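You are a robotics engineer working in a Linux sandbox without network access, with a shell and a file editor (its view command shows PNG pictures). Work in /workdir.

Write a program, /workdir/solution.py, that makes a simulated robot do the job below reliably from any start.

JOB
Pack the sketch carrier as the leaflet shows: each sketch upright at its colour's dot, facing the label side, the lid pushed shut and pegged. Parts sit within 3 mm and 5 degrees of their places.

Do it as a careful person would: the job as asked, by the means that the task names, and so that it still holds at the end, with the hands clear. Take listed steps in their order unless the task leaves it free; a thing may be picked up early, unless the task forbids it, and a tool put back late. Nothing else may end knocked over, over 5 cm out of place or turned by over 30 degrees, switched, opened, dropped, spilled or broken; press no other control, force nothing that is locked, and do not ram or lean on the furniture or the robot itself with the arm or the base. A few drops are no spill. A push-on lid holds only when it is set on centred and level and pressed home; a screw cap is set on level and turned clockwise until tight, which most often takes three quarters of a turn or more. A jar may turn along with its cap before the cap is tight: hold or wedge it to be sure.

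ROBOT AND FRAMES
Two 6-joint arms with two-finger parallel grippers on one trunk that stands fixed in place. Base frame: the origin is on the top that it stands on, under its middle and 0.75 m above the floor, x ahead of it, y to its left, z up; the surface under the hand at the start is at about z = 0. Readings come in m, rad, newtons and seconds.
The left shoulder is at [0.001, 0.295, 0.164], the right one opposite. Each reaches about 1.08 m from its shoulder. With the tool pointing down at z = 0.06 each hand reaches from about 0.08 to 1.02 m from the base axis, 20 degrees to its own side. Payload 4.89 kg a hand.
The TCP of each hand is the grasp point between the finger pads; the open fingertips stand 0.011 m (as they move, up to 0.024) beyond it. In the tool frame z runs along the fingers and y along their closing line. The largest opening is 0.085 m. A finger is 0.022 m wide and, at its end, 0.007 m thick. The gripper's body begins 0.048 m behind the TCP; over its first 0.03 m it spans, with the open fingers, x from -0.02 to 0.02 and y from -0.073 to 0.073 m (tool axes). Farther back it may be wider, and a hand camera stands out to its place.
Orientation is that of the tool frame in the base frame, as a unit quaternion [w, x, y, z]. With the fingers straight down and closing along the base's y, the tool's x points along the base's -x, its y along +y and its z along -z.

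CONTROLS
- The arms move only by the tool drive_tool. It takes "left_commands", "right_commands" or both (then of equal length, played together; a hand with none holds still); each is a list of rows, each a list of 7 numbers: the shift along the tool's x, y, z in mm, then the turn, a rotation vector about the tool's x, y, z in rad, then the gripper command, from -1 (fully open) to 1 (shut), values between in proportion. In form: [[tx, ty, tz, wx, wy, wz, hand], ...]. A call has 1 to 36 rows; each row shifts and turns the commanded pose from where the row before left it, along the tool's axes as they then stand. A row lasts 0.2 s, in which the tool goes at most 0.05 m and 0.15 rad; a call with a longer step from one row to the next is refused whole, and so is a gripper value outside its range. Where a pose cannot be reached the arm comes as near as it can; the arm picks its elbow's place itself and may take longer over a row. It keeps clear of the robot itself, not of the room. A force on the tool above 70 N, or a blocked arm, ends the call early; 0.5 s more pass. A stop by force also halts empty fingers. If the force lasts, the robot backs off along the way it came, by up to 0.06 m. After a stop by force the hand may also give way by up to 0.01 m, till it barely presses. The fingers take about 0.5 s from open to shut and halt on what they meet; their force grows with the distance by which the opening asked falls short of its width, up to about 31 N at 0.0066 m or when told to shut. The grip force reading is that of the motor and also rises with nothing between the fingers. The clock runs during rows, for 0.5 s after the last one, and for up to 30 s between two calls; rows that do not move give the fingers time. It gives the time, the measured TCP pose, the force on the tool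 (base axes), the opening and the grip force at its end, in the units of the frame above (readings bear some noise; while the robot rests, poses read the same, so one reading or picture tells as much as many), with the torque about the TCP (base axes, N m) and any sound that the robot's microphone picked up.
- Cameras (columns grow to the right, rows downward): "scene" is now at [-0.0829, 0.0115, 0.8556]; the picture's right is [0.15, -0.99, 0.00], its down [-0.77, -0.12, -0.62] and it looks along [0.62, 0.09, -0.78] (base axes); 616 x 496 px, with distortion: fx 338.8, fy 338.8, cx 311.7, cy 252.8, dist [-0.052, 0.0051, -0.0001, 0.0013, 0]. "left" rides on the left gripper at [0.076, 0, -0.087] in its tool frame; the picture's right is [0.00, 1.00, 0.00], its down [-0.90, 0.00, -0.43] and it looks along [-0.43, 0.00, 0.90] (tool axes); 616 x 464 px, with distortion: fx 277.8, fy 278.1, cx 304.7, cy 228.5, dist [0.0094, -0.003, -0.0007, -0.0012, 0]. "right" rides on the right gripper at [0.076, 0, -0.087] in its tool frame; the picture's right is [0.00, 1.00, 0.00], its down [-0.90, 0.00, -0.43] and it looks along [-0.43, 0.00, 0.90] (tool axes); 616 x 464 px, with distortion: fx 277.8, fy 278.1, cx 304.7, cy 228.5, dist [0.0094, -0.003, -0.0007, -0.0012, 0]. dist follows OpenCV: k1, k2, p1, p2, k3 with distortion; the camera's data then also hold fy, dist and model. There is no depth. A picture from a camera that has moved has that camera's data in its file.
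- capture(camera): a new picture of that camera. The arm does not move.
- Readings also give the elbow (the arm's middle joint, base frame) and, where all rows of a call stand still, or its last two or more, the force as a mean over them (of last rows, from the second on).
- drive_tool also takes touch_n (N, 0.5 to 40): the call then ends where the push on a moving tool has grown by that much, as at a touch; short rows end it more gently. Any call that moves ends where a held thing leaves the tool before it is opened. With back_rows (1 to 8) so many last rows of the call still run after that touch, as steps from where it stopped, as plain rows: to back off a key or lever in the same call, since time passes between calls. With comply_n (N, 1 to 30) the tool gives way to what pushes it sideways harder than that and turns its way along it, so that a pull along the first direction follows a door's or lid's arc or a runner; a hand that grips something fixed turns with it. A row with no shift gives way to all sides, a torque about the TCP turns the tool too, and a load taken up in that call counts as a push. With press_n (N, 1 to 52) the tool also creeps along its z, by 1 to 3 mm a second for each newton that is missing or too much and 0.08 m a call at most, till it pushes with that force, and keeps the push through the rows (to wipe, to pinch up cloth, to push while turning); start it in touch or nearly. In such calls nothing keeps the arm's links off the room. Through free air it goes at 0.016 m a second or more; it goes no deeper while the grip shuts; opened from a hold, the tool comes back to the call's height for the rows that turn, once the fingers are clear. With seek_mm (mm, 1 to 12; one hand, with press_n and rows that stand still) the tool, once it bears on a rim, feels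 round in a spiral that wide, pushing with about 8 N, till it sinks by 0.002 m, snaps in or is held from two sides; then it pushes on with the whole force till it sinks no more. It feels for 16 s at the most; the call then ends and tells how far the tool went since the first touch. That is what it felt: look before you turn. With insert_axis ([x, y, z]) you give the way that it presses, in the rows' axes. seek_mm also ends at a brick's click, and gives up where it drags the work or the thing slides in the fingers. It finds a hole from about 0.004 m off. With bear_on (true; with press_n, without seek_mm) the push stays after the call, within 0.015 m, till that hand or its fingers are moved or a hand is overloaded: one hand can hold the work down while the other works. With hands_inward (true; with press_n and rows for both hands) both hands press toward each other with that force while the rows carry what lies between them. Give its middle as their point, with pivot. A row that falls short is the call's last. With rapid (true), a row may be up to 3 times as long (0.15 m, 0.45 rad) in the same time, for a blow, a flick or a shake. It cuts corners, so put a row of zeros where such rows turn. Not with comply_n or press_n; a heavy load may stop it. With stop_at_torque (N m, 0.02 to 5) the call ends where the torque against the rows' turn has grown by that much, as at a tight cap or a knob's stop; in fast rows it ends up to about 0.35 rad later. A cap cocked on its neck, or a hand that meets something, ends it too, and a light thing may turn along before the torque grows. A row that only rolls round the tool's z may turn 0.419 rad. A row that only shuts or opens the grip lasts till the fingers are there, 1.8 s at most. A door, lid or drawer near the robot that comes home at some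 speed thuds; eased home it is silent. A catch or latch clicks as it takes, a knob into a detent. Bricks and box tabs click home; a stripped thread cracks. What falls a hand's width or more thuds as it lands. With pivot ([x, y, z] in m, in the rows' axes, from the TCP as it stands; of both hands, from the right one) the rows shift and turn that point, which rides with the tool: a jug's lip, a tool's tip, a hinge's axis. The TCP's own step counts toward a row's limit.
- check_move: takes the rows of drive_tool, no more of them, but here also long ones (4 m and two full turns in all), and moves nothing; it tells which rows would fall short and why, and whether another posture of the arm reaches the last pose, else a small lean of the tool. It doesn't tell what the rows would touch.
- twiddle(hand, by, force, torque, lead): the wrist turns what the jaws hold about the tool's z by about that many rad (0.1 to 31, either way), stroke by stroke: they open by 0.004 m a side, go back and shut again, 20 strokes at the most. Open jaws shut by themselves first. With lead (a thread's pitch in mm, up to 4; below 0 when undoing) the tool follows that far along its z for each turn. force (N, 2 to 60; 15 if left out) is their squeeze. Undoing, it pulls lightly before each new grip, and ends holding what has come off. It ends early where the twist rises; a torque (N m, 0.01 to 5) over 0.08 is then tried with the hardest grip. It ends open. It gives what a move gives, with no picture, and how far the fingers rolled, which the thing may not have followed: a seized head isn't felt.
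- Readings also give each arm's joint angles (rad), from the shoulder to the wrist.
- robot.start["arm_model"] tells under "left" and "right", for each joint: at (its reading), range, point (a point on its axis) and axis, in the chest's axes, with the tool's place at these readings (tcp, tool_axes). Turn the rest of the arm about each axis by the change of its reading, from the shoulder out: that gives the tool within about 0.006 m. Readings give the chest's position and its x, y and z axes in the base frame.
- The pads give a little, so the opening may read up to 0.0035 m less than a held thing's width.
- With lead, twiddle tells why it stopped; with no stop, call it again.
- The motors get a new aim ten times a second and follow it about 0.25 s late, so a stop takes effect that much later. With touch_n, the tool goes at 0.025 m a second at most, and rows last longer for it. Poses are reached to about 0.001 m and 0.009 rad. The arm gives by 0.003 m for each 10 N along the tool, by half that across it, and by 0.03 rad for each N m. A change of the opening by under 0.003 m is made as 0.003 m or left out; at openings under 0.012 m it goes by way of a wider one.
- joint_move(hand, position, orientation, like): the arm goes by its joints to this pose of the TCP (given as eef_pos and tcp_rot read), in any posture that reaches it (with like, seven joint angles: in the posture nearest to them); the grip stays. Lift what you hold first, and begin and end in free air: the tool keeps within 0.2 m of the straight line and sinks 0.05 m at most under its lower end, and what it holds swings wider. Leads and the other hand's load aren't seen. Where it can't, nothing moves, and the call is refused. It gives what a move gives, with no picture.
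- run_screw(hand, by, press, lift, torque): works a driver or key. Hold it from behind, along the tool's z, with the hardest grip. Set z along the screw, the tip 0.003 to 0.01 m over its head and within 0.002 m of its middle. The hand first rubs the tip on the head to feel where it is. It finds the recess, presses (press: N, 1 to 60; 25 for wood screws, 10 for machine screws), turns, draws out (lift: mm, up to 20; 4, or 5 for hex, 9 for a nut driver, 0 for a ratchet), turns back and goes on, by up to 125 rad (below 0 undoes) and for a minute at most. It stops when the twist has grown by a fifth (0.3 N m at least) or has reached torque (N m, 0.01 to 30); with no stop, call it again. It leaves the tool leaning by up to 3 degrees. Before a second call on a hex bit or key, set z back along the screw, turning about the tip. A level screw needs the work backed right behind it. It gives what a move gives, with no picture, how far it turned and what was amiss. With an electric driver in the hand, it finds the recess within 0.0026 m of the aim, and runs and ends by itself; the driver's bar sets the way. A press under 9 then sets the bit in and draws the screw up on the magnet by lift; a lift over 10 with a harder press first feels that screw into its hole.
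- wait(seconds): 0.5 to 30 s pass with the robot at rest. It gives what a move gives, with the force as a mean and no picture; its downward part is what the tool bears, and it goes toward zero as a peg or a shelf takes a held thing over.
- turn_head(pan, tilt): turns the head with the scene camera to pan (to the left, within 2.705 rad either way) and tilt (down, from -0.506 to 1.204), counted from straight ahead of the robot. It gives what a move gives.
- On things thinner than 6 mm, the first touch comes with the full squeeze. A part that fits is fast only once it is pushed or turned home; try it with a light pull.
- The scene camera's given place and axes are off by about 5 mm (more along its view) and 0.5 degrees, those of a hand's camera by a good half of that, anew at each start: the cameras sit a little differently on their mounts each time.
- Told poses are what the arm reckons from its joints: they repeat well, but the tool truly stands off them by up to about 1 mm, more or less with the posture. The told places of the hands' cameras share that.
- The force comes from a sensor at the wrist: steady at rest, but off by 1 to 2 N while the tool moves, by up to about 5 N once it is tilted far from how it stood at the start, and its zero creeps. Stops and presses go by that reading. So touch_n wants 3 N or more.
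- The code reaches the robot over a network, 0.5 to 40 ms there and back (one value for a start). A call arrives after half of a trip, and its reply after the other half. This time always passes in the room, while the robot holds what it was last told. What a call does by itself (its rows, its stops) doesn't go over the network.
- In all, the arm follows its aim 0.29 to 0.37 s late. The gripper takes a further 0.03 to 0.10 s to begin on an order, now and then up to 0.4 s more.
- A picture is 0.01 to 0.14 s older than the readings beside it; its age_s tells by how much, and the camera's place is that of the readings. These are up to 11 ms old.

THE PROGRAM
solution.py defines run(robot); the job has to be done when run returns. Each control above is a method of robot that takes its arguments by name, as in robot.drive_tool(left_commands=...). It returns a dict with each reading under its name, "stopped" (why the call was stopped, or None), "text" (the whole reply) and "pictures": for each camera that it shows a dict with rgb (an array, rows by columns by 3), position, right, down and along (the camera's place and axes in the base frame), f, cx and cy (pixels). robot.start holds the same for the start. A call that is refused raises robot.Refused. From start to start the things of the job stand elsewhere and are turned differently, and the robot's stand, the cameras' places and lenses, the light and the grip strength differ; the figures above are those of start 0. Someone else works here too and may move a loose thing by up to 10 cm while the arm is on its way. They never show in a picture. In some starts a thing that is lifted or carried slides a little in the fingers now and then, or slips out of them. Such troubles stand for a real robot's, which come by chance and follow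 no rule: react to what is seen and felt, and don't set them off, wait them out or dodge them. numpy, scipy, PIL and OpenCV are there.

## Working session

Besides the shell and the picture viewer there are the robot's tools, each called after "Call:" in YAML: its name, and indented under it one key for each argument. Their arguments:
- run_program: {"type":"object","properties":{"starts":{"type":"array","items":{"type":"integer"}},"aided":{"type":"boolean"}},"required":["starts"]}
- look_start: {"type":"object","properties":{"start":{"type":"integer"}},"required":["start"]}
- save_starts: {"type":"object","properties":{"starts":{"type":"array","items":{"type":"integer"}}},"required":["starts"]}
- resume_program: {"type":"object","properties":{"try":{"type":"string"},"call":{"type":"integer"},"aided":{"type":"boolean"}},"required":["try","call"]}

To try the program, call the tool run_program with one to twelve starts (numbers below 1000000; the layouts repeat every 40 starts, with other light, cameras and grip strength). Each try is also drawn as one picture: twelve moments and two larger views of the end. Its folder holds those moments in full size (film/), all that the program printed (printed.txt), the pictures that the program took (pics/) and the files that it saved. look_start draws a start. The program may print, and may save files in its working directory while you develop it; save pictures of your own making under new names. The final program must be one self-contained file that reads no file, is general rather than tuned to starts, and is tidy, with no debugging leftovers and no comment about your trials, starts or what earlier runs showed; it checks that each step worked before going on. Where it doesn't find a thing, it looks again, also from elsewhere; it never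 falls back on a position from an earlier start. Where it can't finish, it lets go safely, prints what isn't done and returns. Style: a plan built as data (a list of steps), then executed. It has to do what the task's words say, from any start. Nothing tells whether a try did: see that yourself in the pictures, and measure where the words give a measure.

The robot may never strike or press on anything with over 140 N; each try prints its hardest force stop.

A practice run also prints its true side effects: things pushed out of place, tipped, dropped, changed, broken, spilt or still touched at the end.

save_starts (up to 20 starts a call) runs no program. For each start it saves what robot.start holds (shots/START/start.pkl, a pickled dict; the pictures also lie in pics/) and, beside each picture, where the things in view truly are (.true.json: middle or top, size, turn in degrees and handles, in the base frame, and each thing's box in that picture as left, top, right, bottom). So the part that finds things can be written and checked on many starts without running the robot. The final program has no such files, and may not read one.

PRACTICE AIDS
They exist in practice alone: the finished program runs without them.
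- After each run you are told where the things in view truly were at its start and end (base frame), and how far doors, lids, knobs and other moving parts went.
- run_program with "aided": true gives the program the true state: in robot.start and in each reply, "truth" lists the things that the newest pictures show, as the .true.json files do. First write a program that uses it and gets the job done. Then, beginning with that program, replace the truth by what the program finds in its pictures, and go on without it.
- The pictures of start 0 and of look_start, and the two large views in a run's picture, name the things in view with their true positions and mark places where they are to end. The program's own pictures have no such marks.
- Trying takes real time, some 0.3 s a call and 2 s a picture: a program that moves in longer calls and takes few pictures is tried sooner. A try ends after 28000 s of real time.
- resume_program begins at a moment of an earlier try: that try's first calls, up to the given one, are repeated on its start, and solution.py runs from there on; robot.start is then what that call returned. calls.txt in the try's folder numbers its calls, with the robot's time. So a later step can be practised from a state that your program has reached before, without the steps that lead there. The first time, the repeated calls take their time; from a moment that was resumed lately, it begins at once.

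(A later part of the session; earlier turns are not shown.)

```bash
cd /workdir; ls; ls src dev; wc -l src/*.py; cat dev/build.py; cat dev/hook.py
```

```text
dev
pics
runs
shots
solution.py
src
start0
dev:
aided1.py
aided1_run.py
baseline_016.py
build.py
cam.py
common.py
ed.py
exp_corner.py
exp_drops.py
exp_drops2.py
exp_rel.py
faces.pkl
fallset.py
g1.py
g2.py
hook.py
lib0.py
lib1.py
m.png
m2.png
mont.py
mounts.pkl
show.py
src_017
strips.py
t_arm.py
t_arm2.py
t_arm3.py
t_cal.py
t_cal2.py
t_cal3.py
t_cal4.py
t_col.py
t_drops.py
t_edge.py
t_face.py
t_fall.py
t_fall2.py
t_fall3.py
t_fall4.py
t_held.py
t_held2.py
t_held3.py
t_lid0.py
t_lid1.py
t_lid2.py
t_lid3.py
t_lid4.py
t_peg0.py
t_peg1.py
t_peg2.py
t_peg3.py
t_sk.py
t_sk2.py
t_sk3.py
tab.py

src:
a_head.py
b_view.py
c_carrier.py
d_sketch.py
e_lid.py
f_peg.py
g_arm.py
h_hand.py
i_job.py
j_sketches.py
l_lidpeg.py
m_plan.py
  104 src/a_head.py
  165 src/b_view.py
  106 src/c_carrier.py
  223 src/d_sketch.py
   82 src/e_lid.py
   71 src/f_peg.py
   72 src/g_arm.py
  138 src/h_hand.py
   84 src/i_job.py
  110 src/j_sketches.py
  253 src/l_lidpeg.py
   41 src/m_plan.py
 1449 total
import sys,glob
s=''.join(open(f).read() for f in sorted(glob.glob('/workdir/src/[a-z]_*.py')))
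for extra in sys.argv[1:]: s+=open(f'/workdir/dev/{extra}.py').read()
compile(s,'solution.py','exec')
open('/workdir/solution.py','w').write(s); print(len(s.splitlines()),'lines')


# ======== dev hook
import pickle, sys, traceback
np.set_printoptions(suppress=True, precision=1, linewidth=250)
_LOG = open("log.txt", "w")
_N = [0]; _T = {}
def _log(*a): print(*a, file=_LOG, flush=True)
def _short(n): return n.replace(' sea sketch','').replace('sketch carrier ','').replace('sketch ','').replace('sliding ','').replace('locking ','')
def _who():
    names = [f.name for f in traceback.extract_stack()[:-2]]
    return "/".join([n for n in names[names.index("carry_out") + 1:] if n not in ("travel", "look_from", "_move", "<genexpr>")][-3:]) if "carry_out" in names else ""
def _pp(p): return f"{p.origin*1000} y{p.yaw:.1f} t{np.degrees(np.arcsin(p.axes[2,0])):.1f},{np.degrees(np.arcsin(p.axes[2,1])):.1f}" if p is not None else None
_old_move = Hand.move
def _move(self, *goals, **k):
    try:
        return _old_move(self, *goals, **k)
    finally:
        r = self.reply; g = goals[-1] if goals else self.aim
        st = (r["stopped"] or "")
        st = "TOUCH" if "as much as was asked" in st else st[:90]
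        _log(f"{r['clock']:6.1f} {self.side[0]} {_who()} {g.origin*1000} e{(self.pose.origin-g.origin)*1000} r{np.degrees(turn_of(self.pose.axes@g.axes.T))} F{self.read('ft_force')} gap{self.gap*1000:.1f} {st} {r.get('heard') or ''}")
Hand.move = _move
class _Spy:
    def __init__(self, robot): self.r = robot; self.start = robot.start; self.Refused = robot.Refused; self.job = None
    def __getattr__(self, n): return getattr(self.r, n)
    def capture(self, camera):
        r = self.r.capture(camera=camera); p = dict(r["pictures"][camera]); _N[0] += 1
        p["rgb"] = np.array(p["rgb"]); p["truth"] = r.get("truth")
        if camera != "scene":
            h = getattr(self.job, camera); p["mount"] = h.mount; p["tcp"] = (h.pose.origin, h.pose.axes)
        pickle.dump(p, open(f"p{_N[0]:03d}.pkl", "wb"))
        now = {_short(t["name"]): t for t in p["truth"] or []}
        changed = [f"{n} {np.array(t['centre'])*1000} y{t.get('yaw')} t{t.get('tilt')}" for n, t in now.items() if n in list(COLOURS) + ["lid", "peg", "carrier", "leaflet"] and (n not in _T or (_T[n]["centre"], _T[n].get("yaw"), _T[n].get("tilt")) != (t["centre"], t.get("yaw"), t.get("tilt")))]
        _T.update(now)
        _log(f"   PIC {_N[0]} {camera} {_who()} TRUTH", "; ".join(changed))
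        return r
def _wrap(name, show):
    old = globals()[name]
    def new(*a, **k):
        r = old(*a, **k); _log("     ", name, show(r, *a)); return r
    globals()[name] = new
_wrap("fit_carrier", lambda r, v, d: f"{len(d)} {_pp(r)}")
_wrap("find_sketch", lambda r, *a: _pp(r))
_wrap("face_detail", lambda r, *a: round(float(r), 3))
_wrap("held_sketch", lambda r, v, e: f"{_pp(r)} d{(r.origin-e.origin)*1000}")
_wrap("find_lid", lambda r, *a: _pp(r))
_wrap("find_lid_in_groove", lambda r, v, c: r and _pp(c.inverse() * r))
_wrap("find_peg", lambda r, *a: _pp(r))
_wrap("crossing", lambda r, *a: f"{r[0]*1000} {r[1]*1000:.1f}")
_wrap("edge_shows", lambda r, *a: r)
_wrap("spot_sketch", lambda r, v, n: n + " " + " | ".join(str(p*1000) for p in r))
_wrap("fit_mount", lambda r, *a: f"{r[0]*1000} {_pp(r[1])} {r[2]:.2f}")
_old_init = Job.__init__
def _init(self, robot): _old_init(self, robot); robot.job = self
Job.__init__ = _init
_old_carry = carry_out
def carry_out(job, step):
    _log("=====", step.what); return _old_carry(job, step)
_old_run = run
def run(robot):
    _old_run(_Spy(robot))
_wrap("held_lid", lambda r, v, e: f"d{(e.inverse()*r).origin*1000}")
```

```bash
cd /workdir; cat src/a_head.py src/b_view.py src/c_carrier.py
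```

```text
"""Packs six sketches into their carrier, slides the lid shut and pegs it."""
import contextlib
import itertools
from collections import namedtuple

import cv2
import numpy as np
from scipy.optimize import least_squares
from scipy.spatial.transform import Rotation

# Sizes of the parts, in metres. Places on the carrier are in its own frame:
# the origin is under its middle, x points to the label, y to the rail with the dots.
BOARD_Z = 0.011
RIM_Z = 0.120
RAIL_Z = 0.1105
CARRIER_HALF = 0.076
DOT_Y = 0.0665
DOT_RADIUS = 0.0043
SLOT_Y = -0.0065
SEAT_Z = 0.017
HOLE_Y = 0.0655
SKETCH_LENGTH, SKETCH_HEIGHT, SKETCH_THICKNESS = 0.125, 0.090, 0.003
STAND_TOP_Z = 0.031

# A paint is a list of (lowest hue, highest hue, least saturation), hues in degrees.
# slot: place along the carrier; tint: log ratio of the dot's colour to that of the wood.
Colour = namedtuple("Colour", "slot tint paint")
COLOURS = {
    "pink": Colour(0.050, (0.12, -0.22, 0.41), [(315, 361, 0.22)]),
    "yellow": Colour(0.030, (0.14, 0.21, -0.52), [(39, 72, 0.64), (49, 72, 0.42)]),
    "blue": Colour(0.010, (-1.12, -0.29, 0.58), [(195, 235, 0.26)]),
    "green": Colour(-0.010, (-0.96, -0.12, -0.16), [(88, 165, 0.24)]),
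    "orange": Colour(-0.030, (0.12, -0.33, -0.82), [(13, 26, 0.67), (14, 22.5, 0.5)]),
    "purple": Colour(-0.050, (-0.54, -0.71, 0.35), [(245, 312, 0.24)]),
}

UP = np.array([0.0, 0.0, 1.0])
FINGERS_DOWN = np.diag([-1.0, 1.0, -1.0])


# ---------------------------------------------------------------- geometry

def about(axis, degrees):
    return Rotation.from_euler(axis, degrees, degrees=True).as_matrix()


def turned(vector):
    return Rotation.from_rotvec(vector).as_matrix()


def turn_of(matrix):
    return Rotation.from_matrix(matrix).as_rotvec()


def unit(vector):
    return vector / np.linalg.norm(vector, axis=-1, keepdims=True)


def wrapped(degrees):
    return (degrees + 180.0) % 360.0 - 180.0


def heading(vector):
    return np.degrees(np.arctan2(vector[1], vector[0]))


class Pose:
    """A frame: its origin and its axes (columns) in the parent frame."""

    def __init__(self, origin, axes=np.eye(3)):
        self.origin = np.array(origin, float)
        self.axes = np.array(axes, float)

    def __mul__(self, other):
        return Pose(self.point(other.origin), self.axes @ other.axes)

    def point(self, points):
        return np.asarray(points, float) @ self.axes.T + self.origin

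    def inverse(self):
        return Pose(-self.origin @ self.axes, self.axes.T)

    def shifted(self, vector):
        return Pose(self.origin + vector, self.axes)

    def raised(self, height):
        return self.shifted(UP * height)

    def at_height(self, z):
        return self.raised(z - self.origin[2])

    def nudged(self, change):
        """Shifted and turned along and about its own axes."""
        return self * Pose(change[:3], turned(change[3:]))

    @property
    def yaw(self):
        return heading(self.axes[:, 0])


def flat_pose(x, y, yaw, z=0.0):
    return Pose([x, y, z], about("z", yaw))


# ---------------------------------------------------------------- pictures

class View:
    """A picture with its camera; mount corrects the camera's told pose and the arm's told height."""

    def __init__(self, picture, mount=np.zeros(7)):
        self.rgb = np.asarray(picture["rgb"], np.float32)
        self.softened = cv2.GaussianBlur(self.rgb, (0, 0), 0.7)
        axes = np.array([picture["right"], picture["down"], picture["along"]], float).T
        self.told = Pose(picture["position"], Rotation.from_matrix(axes).as_matrix())
        self.remount(mount)
        self.focal = np.array([picture["f"], picture.get("fy", picture["f"])])
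        self.centre = np.array([picture["cx"], picture["cy"]])
        self.dist = np.array(picture.get("dist", np.zeros(5)), float)

    def remount(self, mount):
        self.pose = self.told.nudged(mount[:6]).raised(mount[6])

    def project(self, points):
        local = self.pose.inverse().point(points)
        depth = np.maximum(local[..., 2], 1e-3)
        x, y = np.clip(local[..., 0] / depth, -3, 3), np.clip(local[..., 1] / depth, -3, 3)
        k1, k2, p1, p2, k3 = self.dist
        r = x * x + y * y
        gain = 1 + r * (k1 + r * (k2 + r * k3))
        bent = np.stack([x * gain + 2 * p1 * x * y + p2 * (r + 2 * x * x),
                         y * gain + 2 * p2 * x * y + p1 * (r + 2 * y * y)], -1)
        return bent * self.focal + self.centre

    def rays(self, pixels):
        bent = (np.asarray(pixels, float).reshape(-1, 1, 2) - self.centre) / self.focal
        straight = cv2.undistortPoints(bent, np.eye(3), self.dist).reshape(-1, 2)
        return unit(np.c_[straight, np.ones(len(straight))]) @ self.pose.axes.T

    def onto(self, pixels, z):
        """Where the pixels' rays meet the level plane at height z."""
        rays = self.rays(pixels)
        reach = (z - self.pose.origin[2]) / np.minimum(rays[:, 2], -1e-3)
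        return self.pose.origin + rays * reach[:, None]

    def inside(self, pixels, margin=2):
        size = np.array(self.rgb.shape[1::-1])
        return np.all((pixels >= margin) & (pixels <= size - 1 - margin), -1)

    def sample(self, pixels, image=None):
        """Values at a two-dimensional array of pixel places."""
        return cv2.remap(self.rgb if image is None else image, pixels.astype(np.float32), None, cv2.INTER_LINEAR)

    def patch(self, frame, half_x, half_y, step, image=None):
        """The picture laid onto a frame's x-y plane, and the point that each cell shows."""
        xs, ys = np.arange(-half_x, half_x + step / 2, step), np.arange(-half_y, half_y + step / 2, step)
        grid = np.meshgrid(xs, ys)
        points = frame.point(np.stack([*grid, np.zeros_like(grid[0])], -1))
        return self.sample(self.project(points), image), points

    def painted(self, paint):
        """Which pixels have one of a paint's colours."""
        hue, saturation, value = cv2.split(cv2.cvtColor(self.softened, cv2.COLOR_RGB2HSV))
        return np.any([(hue >= low) & (hue <= high) & (saturation >= least) for low, high, least in paint], 0) & (value > 35)


def logged(rgb):
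    return np.log(np.asarray(rgb, np.float32) + 8)


def ring(inner, outer):
    span = np.arange(-int(outer), int(outer) + 1)
    distance = np.hypot(*np.meshgrid(span, span))
    kernel = ((distance >= inner) & (distance <= outer)).astype(np.float32)
    return kernel / kernel.sum()


def peaks(score, least, count, spacing=5):
    """Rows and columns of the highest local maxima."""
    top = (score >= cv2.dilate(score, np.ones((spacing, spacing)))) & (score > least)
    places = np.argwhere(top)
    return places[np.argsort(-score[top])[:count]]


def blobs(mask, least, bridge=3):
    """The convex outline and the pixel count of each patch of a mask, the largest first."""
    joined = cv2.morphologyEx(mask.astype(np.uint8), cv2.MORPH_CLOSE, np.ones((bridge, bridge)))
    joined = cv2.morphologyEx(joined, cv2.MORPH_OPEN, np.ones((2, 2)), anchor=(0, 0))
    contours, _ = cv2.findContours(joined, cv2.RETR_EXTERNAL, cv2.CHAIN_APPROX_SIMPLE)
    found = [(cv2.convexHull(contour)[:, 0].astype(np.float32), cv2.contourArea(contour)) for contour in contours]
    return sorted((blob for blob in found if blob[1] >= least), key=lambda blob: -blob[1])


def largest_quad(outline):
    corners = cv2.approxPolyDP(outline, 0.006 * cv2.arcLength(outline, True), True)[:, 0]
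    quads = [np.array(quad) for quad in itertools.combinations(corners, 4)]
    return max(quads, key=cv2.contourArea) if quads else None


def rectangle_poses(view, quad, half_x, half_y):
    """The poses in which a rectangle would look like the quad."""
    model = np.array([[-half_x, -half_y, 0], [half_x, -half_y, 0], [half_x, half_y, 0], [-half_x, half_y, 0]])
    rays = view.rays(quad) @ view.pose.axes
    poses = []
    for first in (0, 1):
        seen = np.roll(rays[:, :2] / rays[:, 2:], first, 0)
        _, turns, shifts, _ = cv2.solvePnPGeneric(model, seen, np.eye(3), None, flags=cv2.SOLVEPNP_IPPE)
        for turn, shift in zip(turns, shifts):
            if np.isfinite(turn).all() and np.isfinite(shift).all():
                pose = view.pose * Pose(shift.ravel(), turned(turn.ravel()))
                poses.append((np.abs(view.project(pose.point(model)) - np.roll(quad, first, 0)).max(), pose))
    return sorted(poses, key=lambda entry: entry[0])


def box_edges(half, eye, spacing, centre=(0, 0, 0)):
    """Points on those edges of a box that show from eye, and the edges' directions; all in its frame."""
    half, eye = np.array(half), eye - centre
    points, directions = [], []
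    for along in range(3):
        across = [axis for axis in range(3) if axis != along]
        count = int(2 * half[along] / spacing)
        for signs in itertools.product((-1, 1), repeat=2):
            if count >= 2 and np.any(eye[across] * signs > half[across]):
                edge = np.zeros((count, 3))
                edge[:, across] = half[across] * signs
                edge[:, along] = ((np.arange(count) + 0.5) * 2 / count - 1) * half[along]
                points.append(edge + centre)
                directions.append(np.tile(np.eye(3)[along], (count, 1)))
    return np.concatenate(points), np.concatenate(directions)


def edge_strengths(view, pose, edges, offsets):
    """How sharply the picture changes across each edge point, at offsets (pixels) to either side."""
    points, directions = edges
    at = view.project(pose.point(points))
    along = unit(view.project(pose.point(points + 0.001 * directions)) - at + 1e-9)
    across = along[:, ::-1] * [1, -1]
    places = at[:, None] + across[:, None] * offsets[:, None]
    change = sum(view.sample(places + (slide * along + 0.7 * across)[:, None])
                 - view.sample(places + (slide * along - 0.7 * across)[:, None]) for slide in (-1.2, 0, 1.2))
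    return at, across, np.linalg.norm(change, axis=2) / 3 * view.inside(at, 4)[:, None]


def fit_edges(view, pose, edges_from, freedom, reaches=(4, 2.5, 1.5), faint=12.0):
    """Moves a pose till its model's edges lie on the picture's; also tells what share of them shows.

    freedom is how far the pose may be off along and about its own axes.
    """
    freedom = np.array(freedom, float)
    for reach in reaches:
        edges = edges_from(pose.inverse().point(view.pose.origin))
        offsets = np.arange(-reach - 0.5, reach + 0.6, 0.5)
        at, across, strength = edge_strengths(view, pose, edges, offsets)
        left, middle, right = strength[:, :-2], strength[:, 1:-1], strength[:, 2:]
        ridge = np.minimum(middle / faint, 1 + middle / faint / 20) * (middle >= left) * (middle >= right)
        best = (np.arange(len(at)), np.argmax(ridge * np.exp(-0.5 * (offsets[1:-1] / reach) ** 2), 1))
        bend = np.minimum(left[best] - 2 * middle[best] + right[best], -1e-6)
        found = offsets[1:-1][best[1]] + np.clip(0.25 * (left[best] - right[best]) / bend, -0.5, 0.5)
        weight = np.minimum(ridge[best], 1) ** 2

        def misses(change):
            moved = view.project(pose.nudged(change * freedom).point(edges[0])) - at
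            return np.r_[weight * (np.sum(moved * across, 1) - found), 0.3 * change]

        pose = pose.nudged(least_squares(misses, np.zeros(6), loss="cauchy", f_scale=0.2 * reach, max_nfev=12).x * freedom)
    strength = edge_strengths(view, pose, edges, np.array([-1.5, 0, 1.5]))[2]
    sharp = strength[:, 1] - np.minimum(strength[:, 0], strength[:, 2])
    return pose, np.mean(np.clip(2 * sharp / faint, 0, 1) * (strength[:, 1] >= 0.8 * strength.max(1)))


# ---------------------------------------------------------------- finding the carrier

def dot_place(name):
    return np.array([COLOURS[name].slot, DOT_Y, RAIL_Z])


def dot_row(view, middle, reach):
    """The carrier's rough pose, from the best row of coloured dots within reach of middle."""
    step = 0.001
    image, points = view.patch(Pose([middle[0], middle[1], RAIL_Z]), reach, reach, step)
    image = logged(image)
    contrast = cv2.filter2D(image, -1, ring(0, 2.5)) - cv2.filter2D(image, -1, ring(5.5, 7.5))
    scores, spots = {}, {}
    for name, colour in COLOURS.items():
        tint = np.array(colour.tint, np.float32)
        amount = contrast @ tint / (tint @ tint)
        rest = np.linalg.norm(contrast - amount[..., None] * tint, axis=2) / np.linalg.norm(tint)
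        match = np.minimum(amount, 1) - rest
        spots[name] = [points[tuple(place)] for place in peaks(match, 0.15, 12)]
        scores[name] = np.clip(cv2.dilate(match, np.ones((3, 3))) / 0.5, 0, 1)
    best, best_score = None, 2.6
    for first, second in itertools.combinations(COLOURS, 2):
        apart = COLOURS[first].slot - COLOURS[second].slot
        for a, b in itertools.product(spots[first], spots[second]):
            if abs(np.linalg.norm(a - b) - apart) > 0.0015 + 0.03 * apart:
                continue
            axes = about("z", heading(a - b))
            pose = Pose((a + b - axes @ (dot_place(first) + dot_place(second))) / 2, axes)
            cells = np.round((pose.point([dot_place(name) for name in COLOURS]) - points[0, 0]) / step).astype(int)
            if cells[:, :2].min() < 0 or cells[:, :2].max() >= len(image):
                continue
            score = sum(scores[name][cell[1], cell[0]] for name, cell in zip(COLOURS, cells)) + apart
            if score > best_score:
                best, best_score = pose, score
    return best


def disc_centre(view, frame, radius, tint):
    """The middle of a disc of the given tint near the frame's origin, or None if it is not whole."""
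    step = 0.00025
    image, points = view.patch(frame, radius + 0.005, radius + 0.005, step)
    centre = frame.origin
    for _ in range(4):
        distance = np.linalg.norm(points - centre, axis=2)
        around = np.median(image[(distance > radius + 0.0012) & (distance < radius + 0.0028)], 0)
        within = np.median(image[distance < radius * 0.6], 0)
        change, seen = within - around, logged(within) - logged(around)
        if np.linalg.norm(change) < 12 or unit(seen) @ unit(np.array(tint)) < 0.7:
            return None
        share = (image - around) @ change / (change @ change)
        stray = np.linalg.norm(image - around - share[..., None] * change, axis=2) / np.linalg.norm(change)
        weight = np.clip((share - 0.3) / 0.4, 0, 1) * (distance < radius + 0.0012) * (stray < 0.6)
        if weight.sum() < 10:
            return None
        centre = np.tensordot(weight, points, 2) / weight.sum()
        if np.linalg.norm(centre - frame.origin) > 0.003:
            return None
    size = np.sqrt(weight.sum() / np.pi) * step
    return centre if abs(size / radius - 1) < 0.12 else None


def dot_pixels(view, rough):
    """The pixel at the middle of each dot that shows whole."""
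    found = {}
    for name, colour in COLOURS.items():
        centre = disc_centre(view, rough * Pose(dot_place(name)), DOT_RADIUS, colour.tint)
        if centre is not None:
            found[name] = view.project(centre)
    return found


def fit_carrier(view, dots):
    """The carrier's pose from its dots' pixels; a dot that is off the row is left out."""
    dots = dict(dots)
    while len(dots) >= 3:
        slots = np.array([COLOURS[name].slot for name in dots])
        points = view.onto(list(dots.values()), RAIL_Z)
        along, middle = np.polyfit(slots, points, 1)
        misses = np.linalg.norm(points - middle - slots[:, None] * along, axis=1)
        if misses.max() < 0.0003 + 0.001 * np.linalg.norm(middle - view.pose.origin):
            axes = about("z", heading(along))
            return Pose(points.mean(0) - axes @ [slots.mean(), DOT_Y, RAIL_Z], axes)
        del dots[list(dots)[misses.argmax()]]
    return None


def find_dots(view, middle, reach):
    rough = dot_row(view, middle, reach)
    return {} if rough is None else dot_pixels(view, rough)


def fit_mount(sightings, carrier):
    """How a hand's camera truly sits, from pictures of the dots taken in several poses; and the worst miss."""
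    spread = np.array([0.003] * 3 + [0.005] * 3 + [0.0015])

    def misses(values):
        pose = flat_pose(*values[7:])
        out = [0.15 * values[:7] / spread]
        for view, dots in sightings:
            view.remount(values[:7])
            out.append((view.project(pose.point([dot_place(name) for name in dots])) - list(dots.values())).ravel())
        return np.concatenate(out)

    start = np.r_[np.zeros(7), carrier.origin[:2], carrier.yaw]
    fit = least_squares(misses, start, x_scale=np.r_[spread, 0.003, 0.003, 0.3], loss="soft_l1", f_scale=0.3)
    return fit.x[:7], flat_pose(*fit.x[7:]), np.percentile(np.abs(fit.fun[7:]), 90)
```

```bash
cd /workdir; cat src/d_sketch.py
```

```text
# ---------------------------------------------------------------- finding the sketches
# A sketch's frame has its origin in its middle, x out of the painted face and z to the picture's top.

SKETCH_HALF = np.array([SKETCH_THICKNESS, SKETCH_LENGTH, SKETCH_HEIGHT]) / 2
FACE_CELL, FACE_ROWS = 0.002, 30
PLAIN = 0.045


def lowest_z(sketch):
    return sketch.origin[2] - np.abs(sketch.axes[2]) @ SKETCH_HALF


def sketch_edges(eye):
    return box_edges(SKETCH_HALF, eye, 0.005)


def edges_above_stand(eye):
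    points, directions = sketch_edges(eye)
    shown = (np.abs(points[:, 1]) > 0.042) | (points[:, 2] > 0)
    return points[shown], directions[shown]


def sketch_quads(view, name, bridge):
    for outline, area in blobs(view.painted(COLOURS[name].paint), 120, bridge)[:30]:
        quad = largest_quad(outline)
        if quad is not None and cv2.contourArea(quad) > 0.75 * area and area > 0.5 * cv2.contourArea(outline):
            yield quad


def facing_camera(view, origin, normal, top):
    normal = normal * np.sign(normal @ (view.pose.origin - origin))
    return Pose(origin, np.c_[normal, np.cross(top, normal), top])


def loose_guesses(view, quad):
    """The poses, in any attitude near the table, in which a sketch would fill the quad."""
    size = cv2.arcLength(quad, True) / 4
    for miss, face in rectangle_poses(view, quad, SKETCH_HALF[1], SKETCH_HALF[2])[:3]:
        distance = np.linalg.norm(face.origin - view.pose.origin)
        if miss < 1.5 + 0.1 * size and abs(face.origin[2] - 0.06) < 0.07 + 0.12 * distance:
            yield facing_camera(view, face.origin, face.axes[:, 2], face.axes[:, 1] * np.sign(face.axes[2, 1] + 1e-9))


def standing_guesses(view, quad):
    """The poses of a sketch that stands on the board with a side of the quad as its top edge."""
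    corners = view.onto(quad, BOARD_Z + SKETCH_HEIGHT)
    for a, b in zip(corners, np.roll(corners, 1, 0)):
        if abs(np.linalg.norm(a - b) - SKETCH_LENGTH) < 0.025:
            pose = facing_camera(view, (a + b) / 2 - UP * SKETCH_HALF[2], unit(np.cross(a - b, UP)), UP)
            if pose.axes[:, 0] @ (corners.mean(0) - a) > 0:
                yield pose


def lying_guesses(view, quad):
    """The poses of a sketch that lies on the board with a side of the quad as a long edge."""
    corners = view.onto(quad, BOARD_Z)
    for first in (0, 1):
        along = unit(corners[first] - corners[first + 1] + corners[first - 1] - corners[first - 2])
        yield facing_camera(view, corners.mean(0), UP, np.cross(along, UP))


def corner_miss(view, quad, sketch):
    """How far a sketch's corners would show from the quad's, as a share of the quad's size."""
    corners = view.project(sketch.point(SKETCH_HALF * [[0, y, z] for y in (-1, 1) for z in (-1, 1)]))
    return np.linalg.norm(corners[:, None] - quad, axis=2).min(1).mean() / (cv2.arcLength(quad, True) / 4)


def spot_sketch(view, name):
    """Rough places of the patches in a picture from afar that could be this sketch, the likeliest first."""
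    spots = []
    for quad in sketch_quads(view, name, 5):
        guesses = [*standing_guesses(view, quad), *lying_guesses(view, quad)]
        misses = [corner_miss(view, quad, guess) - 0.05 * guess.axes[2, 2] for guess in guesses]
        spots.append((min(misses), guesses[np.argmin(misses)].origin))
    return [place for miss, place in sorted(spots, key=lambda spot: spot[0]) if miss < 0.3]


def find_sketch(view, name, near):
    """The pose of a sketch that shows from close by, x toward the camera; or None."""
    starts = []
    for quad in itertools.chain(sketch_quads(view, name, 5), sketch_quads(view, name, 17)):
        starts += [(pose, edges_above_stand, [0.005, 0.005, 0, 0, 0.03, 0.05], 0.12)
                   for pose in standing_guesses(view, quad)]
        starts += [(pose, sketch_edges, [0.005] * 3 + [0.1] * 3, 0.0) for pose in loose_guesses(view, quad)]
    mask = view.painted(COLOURS[name].paint).astype(np.float32)
    best, best_score = None, 0.62
    for guess, edges, freedom, credit in starts:
        if np.linalg.norm(guess.origin - near) > 0.16:
            continue
        for depth in (0, -SKETCH_THICKNESS):
            pose, share = fit_edges(view, guess.nudged([depth, 0, 0, 0, 0, 0]), edges, freedom, (7, 4, 2.5, 1.5))
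            cover = view.sample(view.project(face_points(view, pose)), mask).mean()
            if share + credit > best_score and lowest_z(pose) > -0.008 and cover > 0.3:
                best, best_score = pose, share + credit
    return best


def face_points(view, sketch):
    """A grid of points on the face that the camera sees, the frame's top first."""
    side = np.sign(sketch.inverse().point(view.pose.origin)[0])
    across, down = np.meshgrid(np.arange(-29, 30) * FACE_CELL, np.arange(-21, 22) * FACE_CELL)
    return sketch.point(np.stack([np.full_like(down, side * SKETCH_HALF[0]), side * across, -down], -1))


def face_image(view, sketch):
    """The face that the camera sees, as far down as a stand leaves it free."""
    return logged(view.sample(view.project(face_points(view, sketch)[:FACE_ROWS]), view.softened))


def detail_of(face):
    """How busy a face is; a sketch's back stays under PLAIN."""
    detail = cv2.GaussianBlur(face, (0, 0), 1) - cv2.GaussianBlur(face, (0, 0), 4)
    return np.percentile(np.abs(detail).max(2), 80)


def relief(image, blur):
    """An image without its finest grain and its broad shading."""
    return cv2.GaussianBlur(image, (0, 0), blur) - cv2.GaussianBlur(image, (0, 0), 5 * blur)


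def face_guesses(view, face, middle, reach):
    """The level poses within reach of middle in which the picture is most like a painted face."""
    wanted, matches = relief(face, 1.6)[4:-2:2, 4:-4:2], []
    for yaw, z in itertools.product(range(0, 360, 10), (0.022, RIM_Z)):
        frame = Pose(middle, about("z", yaw) @ about("x", 180)).at_height(z)
        patch, points = view.patch(frame, reach + 0.06, reach + 0.06, 2 * FACE_CELL, view.softened)
        _, likeness, _, (column, row) = cv2.minMaxLoc(cv2.matchTemplate(relief(logged(patch), 0.8), wanted, cv2.TM_CCOEFF_NORMED))
        origin = points[row, column] + frame.axes @ [25 * FACE_CELL, 17 * FACE_CELL, 0]
        matches.append((likeness, facing_camera(view, origin, UP, -frame.axes[:, 1])))
    return [pose for _, pose in sorted(matches, key=lambda match: -match[0])[:4]]


def fit_face(view, face, guess):
    """Moves a pose till the picture shows the painted face there; also tells how alike the two are (1 at best)."""
    def pattern(image, blur):
        values = relief(image, blur).ravel()
        return values / (np.linalg.norm(values) + 1e-6)

    freedom = np.array([0.02, 0.004, 0.004, 0.08, 0.15, 0.15])
    for blur in (3, 1.5, 0.8):
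        wanted = pattern(face, blur)

        def misses(change):
            return np.r_[pattern(face_image(view, guess.nudged((change - 1) * freedom)), blur) - wanted, 0.01 * (change - 1)]

        fit = least_squares(misses, np.ones(6), diff_step=0.05, max_nfev=8)
        guess = guess.nudged((fit.x - 1) * freedom)
    return guess, 1 - fit.cost


def fit_painted_side(view, face, guess):
    """The pose of a sketch whose painted face shows, whichever way up the guess has it, and how sure that is."""
    pose, likeness = max((fit_face(view, face, guess * Pose(np.zeros(3), about("x", turn))) for turn in (0, 180)), key=lambda fit: fit[1])
    pose, share = fit_edges(view, pose, sketch_edges, [0.003] * 3 + [0.05] * 3)
    return pose, min(likeness, (likeness + share) / 2)


def fit_plain_side(view, name, guess):
    """The pose of a sketch whose back shows, and how sure that is."""
    pose, share = fit_edges(view, guess.nudged([-SKETCH_HALF[0], 0, 0, 0, 0, 0]), sketch_edges, [0.005] * 3 + [0.1] * 3, (7, 4, 2.5, 1.5))
    cover = view.sample(view.project(face_points(view, pose)), view.painted(COLOURS[name].paint).astype(np.float32)).mean()
    return pose * flat_pose(0, 0, 180), share * cover * (detail_of(face_image(view, pose)) < 1.5 * PLAIN)


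def find_fallen(view, name, face, near, reach, guesses=()):
    """The pose of a sketch that lies or leans within reach of a point, and how sure that is; its top is open if its back shows."""
    guesses = [*guesses, *face_guesses(view, face, near, reach)]
    for quad in itertools.chain(sketch_quads(view, name, 5), sketch_quads(view, name, 17)):
        guesses += loose_guesses(view, quad)
    fits = [(None, 0.0)]
    for guess in guesses:
        if np.linalg.norm((guess.origin - near)[:2]) < 1.5 * reach:
            guess = facing_camera(view, guess.origin, guess.axes[:, 0], guess.axes[:, 2])
            fits += [fit_plain_side(view, name, guess)]
            fits += [fit_painted_side(view, face, guess)] if detail_of(face_image(view, guess)) > PLAIN else []
    return max((fit for fit in fits if fit[0] is None or -0.01 < lowest_z(fit[0]) < RIM_Z + 0.02), key=lambda fit: fit[1])


def edge_shows(view, sketch):
    """Whether a thin strip shows where a sketch in this pose would have its top edge."""
    image = view.patch(sketch * Pose([0, 0.015, SKETCH_HALF[2]]), 0.006, 0.035, 0.0005)[0]
    contrast = np.minimum(*(np.linalg.norm(image[:, 8:17] - image[:, 8 + aside:17 + aside], axis=2) for aside in (-8, 8)))
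    return np.mean(contrast.max(1) > 18) > 0.8


def strip_steps(view, pixel, half_width, kind):
    """Rows near a pixel where a strip down the picture begins (1), ends (-1) or changes (0), and how clearly."""
    rows = np.arange(-32, 32.1, 0.25)
    places = np.stack(np.meshgrid(pixel[0] + np.arange(-12, 12.1, 0.5), pixel[1] + rows), -1)
    image = cv2.GaussianBlur(logged(view.sample(places)), (0, 0), sigmaX=1, sigmaY=2)
    middle, *sides = (image[:, 17 + aside:32 + aside] for aside in (0, -2 * half_width, 2 * half_width))
    if kind == 0:
        change = np.linalg.norm(middle[12:] - middle[:-12], axis=2) - np.minimum(*(np.linalg.norm(side[12:] - side[:-12], axis=2) for side in sides))
    else:
        shows = np.minimum(*(np.linalg.norm(middle - side, axis=2) for side in sides))
        change = kind * (shows[12:] - shows[:-12]) - np.minimum(shows[12:], shows[:-12]) / 2
    change = change.max(1, keepdims=True)
    return [(pixel[1] + rows[row + 6], change[row, 0]) for row, _ in peaks(change, 0.03, 4, 15)]


def held_sketch(view, expected):
    """The pose of a sketch between the fingers, which may have slid or turned in its own plane.

    The hand's camera looks along it; three of its corners show as steps in a strip down the picture.
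    """
    side = np.sign(expected.inverse().point(view.pose.origin)[1])
    corners = SKETCH_HALF * [[0, side, -1], [0, side, 1], [0, -side, 1]]
    pixels = view.project(expected.point(corners))
    at_grip = Pose([0, 0, SKETCH_HALF[2] - 0.008])

    def moved(values):
        return expected * at_grip.nudged(np.r_[0, values * [0.0015, 0.004, 0.012], 0, 0]) * at_grip.inverse()

    slopes = np.array([view.project(moved(values).point(corners))[:, 1] - pixels[:, 1] for values in np.eye(3)]).T
    steps = [strip_steps(view, *corner) + [(np.nan, 0.0)] for corner in zip(pixels, (4, 7, 4), (1, 0, -1))]
    fits = []
    for choice in itertools.product(*steps):
        rows, clearness = np.array(choice).T
        seen = np.isfinite(rows)
        terms, wanted = np.r_[slopes[seen] / 0.6, np.eye(3)], np.r_[(rows - pixels[:, 1])[seen] / 0.6, np.zeros(3)]
        values = np.linalg.lstsq(terms, wanted, rcond=None)[0]
        fits.append((np.sum(4 * np.tanh(clearness / 0.15)) - np.log1p((terms @ values - wanted) ** 2).sum(), values))
    return moved(max(fits, key=lambda fit: fit[0])[1])
```

```bash
cd /workdir; cat src/g_arm.py src/h_hand.py src/i_job.py
```

```text
# ---------------------------------------------------------------- the arms

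class Trouble(Exception):
    """A step has gone wrong; another go at it may put that right."""


class Dropped(Trouble):
    """What a hand held has left it."""


def pointing(yaw, tilt=0.0):
    """Fingers down with the camera looking toward yaw, and the wrist leaning that way by tilt."""
    return about("z", yaw) @ about("y", tilt) @ FINGERS_DOWN


def ways(start, goal, step):
    """The rows' poses for a straight move: turning the short way round, then the long way."""
    turn = turn_of(start.axes.T @ goal.axes)
    angle, shift = np.linalg.norm(turn), goal.origin - start.origin
    for share in [1] if angle < 0.3 else [1, 1 - 2 * np.pi / angle]:
        count = max(1, int(np.ceil(max(np.linalg.norm(shift) / step, abs(share) * angle / min(0.13, 6 * step)))))
        yield [Pose(start.origin + shift * part, start.axes @ turned(turn * share * part)) for part in np.arange(1, count + 1) / count]


class Arm:
    """An arm's kinematics, to tell beforehand whether it can follow a way."""

    def __init__(self, reply, side):
        model = reply["arm_model"][side]
        chest = Pose(reply["chest position"], np.array(reply["chest axes"]).T)
        self.used = np.array([low < high for low, high in model["range"]])
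        self.rest = np.array(model["at"])[self.used]
        self.limits = np.array(model["range"])[self.used]
        self.points = chest.point(model["point"])[self.used]
        self.axes = unit(np.array(model["axis"])[self.used] @ chest.axes.T)
        self.tool = chest * Pose(model["tcp"], Rotation.from_matrix(np.array(model["tool_axes"]).T).as_matrix())

    def posture(self, joints):
        """The tool's pose, and a point on and the direction of each joint's axis."""
        carried, points, axes = Pose(np.zeros(3)), [], []
        for point, axis, turn in zip(self.points, self.axes, turned(self.axes * (joints - self.rest)[:, None])):
            points.append(carried.point(point))
            axes.append(carried.axes @ axis)
            carried = carried * Pose(point - turn @ point, turn)
        return carried * self.tool, np.array(points), np.array(axes)

    def solve(self, pose, joints):
        """The joint angles for a pose near the given ones, or None."""
        for _ in range(10):
            tool, points, axes = self.posture(joints)
            miss = np.r_[pose.origin - tool.origin, turn_of(pose.axes @ tool.axes.T)]
            if np.abs(miss).max() < 0.001:
                within = (joints > self.limits[:, 0] + 0.04) & (joints < self.limits[:, 1] - 0.04)
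                return joints if within.all() else None
            slopes = np.c_[np.cross(axes, tool.origin - points), axes].T
            joints = joints + slopes.T @ np.linalg.solve(slopes @ slopes.T + 1e-5 * np.eye(6), miss)
        return None

    def route(self, start, joints, goals, step):
        """The poses, row by row, from start through the goals, each turn taken the way round that the wrist allows."""
        path = []
        for goal in goals:
            for leg in ways(path[-1] if path else start, goal, step):
                end = joints
                for pose in leg:
                    end = None if end is None else self.solve(pose, end)
                if end is not None:
                    break
            else:
                return None
            path, joints = path + leg, end
        return path


class Hand:
    """Moves one hand and reads its sensors."""

    TRAVEL_Z = 0.24

    def __init__(self, robot, side):
        self.robot, self.side, self.reply = robot, side, robot.start
        self.arm = Arm(robot.start, side)
        self.rest = Pose([0.36, 0.34 if side == "left" else -0.34, 0.38], pointing(-90))
        self.mount = np.zeros(7)
        self.aim = self.pose
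        self.camera = self.pose.inverse() * View(robot.start["pictures"][side]).told
        self.opening = 0.085
        self.picked_at = None

    def read(self, name):
        return np.array(self.reply[f"{self.side}_{name}"])

    @property
    def pose(self):
        return Pose(self.read("eef_pos"), Rotation.from_quat(np.roll(self.read("tcp_rot"), -1)).as_matrix()).raised(self.mount[6])

    @property
    def gap(self):
        return float(self.read("finger_gap"))

    def remount(self, mount):
        self.aim, self.mount = self.aim.raised(mount[6] - self.mount[6]), mount

    def route(self, goals, step=0.045):
        return self.arm.route(self.aim, self.read("joint angles")[self.arm.used], goals, step)

    def move(self, *goals, step=0.045, opening=None, still=0, touch=None):
        """Goes straight through the goals, step by step; tells whether a touch of that many newtons ended it."""
        path = self.route(goals, step)
        if path is None:
            raise Trouble(f"the {self.side} hand cannot reach there")
        self.opening = self.opening if opening is None else opening
        poses = [self.aim, *path]
        poses += poses[-1:] * still
        steps = [a.inverse() * b for a, b in zip(poses, poses[1:])]
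        rows = [[*(1000 * row.origin), *turn_of(row.axes), 1 - 2 * self.opening / 0.085] for row in steps]
        guard = {} if touch is None else {"touch_n": touch}
        for first in range(0, len(rows), 36):
            self.reply = self.robot.drive_tool(**{f"{self.side}_commands": np.array(rows[first:first + 36]).tolist()}, **guard)
            if self.reply["stopped"]:
                return self.stopped(self.reply["stopped"])
        return self.arrived(poses[-1], touch is None and sum(np.linalg.norm(row.origin) for row in steps) > 0.015)

    def stopped(self, reason):
        self.aim = self.pose
        if "left the tool" in reason:
            raise Dropped(f"it slipped out of the {self.side} hand")
        if "as much as was asked" not in reason:
            raise Trouble(reason)
        return True

    def arrived(self, goal, freely):
        """Keeps track of the commanded pose, which the robot doesn't tell, and which free moves reveal."""
        miss = goal.inverse() * self.pose
        if np.linalg.norm(miss.origin) > 0.012 or np.linalg.norm(turn_of(miss.axes)) > 0.1:
            self.aim = self.pose
            raise Trouble(f"the {self.side} hand fell short")
        self.aim = goal.nudged(np.r_[0.5 * miss.origin, 0.3 * turn_of(miss.axes)]) if freely else goal
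        return False

    def over(self, goal):
        """The corners of a way to the goal that passes above everything on the board."""
        height = max(self.aim.origin[2], goal.origin[2], self.TRAVEL_Z)
        corners = [self.aim.at_height(height), goal.at_height(height)]
        if np.linalg.norm((goal.origin - self.aim.origin)[:2]) < 0.02 and np.linalg.norm(turn_of(goal.axes.T @ self.aim.axes)) < 0.2:
            corners = []
        return [*corners, goal]

    def reaches(self, *goals):
        return self.route([*self.over(goals[0]), *goals[1:]]) is not None

    def travel(self, goal, **options):
        self.move(*self.over(goal), **options)

    def park(self):
        if np.linalg.norm(self.aim.origin - self.rest.origin) > 0.01:
            self.travel(self.rest)

    def vantage(self, point, yaw, distance, tilt=0.0):
        """The pose from which the camera has the point in its middle."""
        axes = pointing(yaw, tilt)
        return Pose(point - axes @ self.camera.point([0, 0, distance]), axes)

    def look(self):
        return View(self.robot.capture(camera=self.side)["pictures"][self.side], self.mount)

    def look_from(self, pose, **options):
        self.travel(pose, still=2, **options)
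        return self.look()

    def reach_for(self, grasp):
        """Brings the open fingers down round a thing, gently over the last stretch; gives the pose that this began at."""
        approach = grasp.nudged([0, 0, -0.025, 0, 0, 0])
        self.move(approach)
        if self.move(grasp, step=0.005, touch=6) and np.linalg.norm(self.pose.origin - grasp.origin) > 0.004:
            self.move(approach, step=0.01)
            raise Trouble("the fingers met something on their way in")
        return approach

    def take(self, grasp, width):
        """Shuts the fingers on a thing of that width."""
        approach, opening = self.reach_for(grasp), self.opening
        self.move(opening=0.0, still=4)
        if abs(self.gap - width) > 0.0022:
            self.move(opening=opening, still=3)
            self.move(approach, step=0.01)
            raise Trouble("the fingers missed it")

    def lift(self):
        self.picked_at = self.aim
        self.move(self.aim.at_height(max(self.TRAVEL_Z, self.aim.origin[2] + 0.13)), step=0.025)

    def check_grip(self):
        if self.gap < 0.0008:
            raise Dropped(f"it slipped out of the {self.side} hand")

    def release(self, opening, rise, aside=0.0):
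        """Opens only as far as asked, giving way a little to one side, and draws the fingers straight up."""
        self.picked_at = None
        self.move(self.aim.shifted(aside), opening=opening, still=3)
        self.move(self.aim.raised(rise), step=0.01)

    def clear(self):
        """Sets down what the hand holds where it took it from, and goes to rest."""
        if self.picked_at is not None and self.gap > 0.0008:
            self.travel(self.picked_at.raised(0.035))
            self.move(self.picked_at.raised(-0.002), step=0.003, touch=4)
        if self.opening == 0:
            self.release(self.gap + 0.01, 0.04)
        self.park()


# ---------------------------------------------------------------- the job

class Job:
    """The hands, and what is known of the things."""

    def __init__(self, robot):
        self.robot = robot
        self.left, self.right = Hand(robot, "left"), Hand(robot, "right")
        self.carrier = None
        self.overview = None
        self.begun = set()

    def use(self, hand):
        """Gets the other hand out of this one's way."""
        (self.right if hand is self.left else self.left).park()
        return hand

    def hand_for(self, point):
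        return self.left if point[1] > self.carrier.origin[1] else self.right

    def scene(self):
        return View(self.robot.capture(camera="scene")["pictures"]["scene"])

    def overviews(self):
        """Pictures of the whole work place, each from somewhere else."""
        for hand, x, y in [(self.left, 0.52, 0.05), (self.right, 0.62, -0.12), (self.left, 0.62, 0.25), (self.right, 0.46, -0.25)]:
            yield self.use(hand).look_from(Pose([x, y, 0.42], pointing(0)))

    def see_carrier(self, view):
        """Takes the carrier's pose from a picture; tells whether it showed."""
        dots = find_dots(view, self.carrier.point([0, DOT_Y, 0]), 0.09)
        dots = dots if len(dots) >= 3 else find_dots(view, self.carrier.origin, 0.26)
        carrier = fit_carrier(view, dots)
        self.carrier = carrier or self.carrier
        return carrier is not None

    def watch_carrier(self, hand, place, **options):
        """Looks at the carrier from a place in its frame, again if it has moved, and from beside if need be."""
        for aside in [0, 0, 0.015, -0.015, 0.03]:
            before = self.carrier
            view = hand.look_from(before * place.shifted([aside, 0, abs(aside)]), **options)
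            if self.see_carrier(view) and np.linalg.norm(self.carrier.origin - before.origin) < 0.008:
                return view
        raise Trouble("the carrier's dots don't show")

    def on_carrier(self, point):
        return np.abs(self.carrier.inverse().point(point)[:2]).max() < CARRIER_HALF + 0.005

    def first_go(self, name):
        first = name not in self.begun
        self.begun.add(name)
        return first


def find_carrier(job):
    for view in job.overviews():
        middle = view.onto(view.centre - [0, 60], RAIL_Z)[0]
        job.carrier = fit_carrier(view, find_dots(view, middle, 0.3))
        if job.carrier is not None:
            job.overview = view
            return
    raise Trouble("the carrier doesn't show")


def calibrate(job, side):
    """Finds out how a hand's camera sits, from the carrier's dots."""
    hand = job.use(getattr(job, side))
    hand.remount(np.zeros(7))
    job.watch_carrier(hand, Pose([0, 0.04, 0.3], pointing(-90)))
    sightings = []
    for z, yaw, tilt in [(0.3, -90, 0), (0.2, -90, -20), (0.2, -90, 25), (0.2, -90, 0), (0.2, 0, 0)]:
        hand.move(job.carrier * Pose([0, 0.04, z], pointing(yaw, tilt)), still=2)
        view = hand.look()
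        dots = find_dots(view, job.carrier.point([0, DOT_Y, 0]), 0.09)
        sightings += [(view, dots)] * (len(dots) >= 3)
    if len(sightings) < 4:
        raise Trouble("too few of the carrier's dots show")
    mount, carrier, miss = fit_mount(sightings, job.carrier)
    if miss > 0.8:
        raise Trouble("the pictures of the carrier don't agree")
    hand.remount(mount)
    job.carrier = carrier
```

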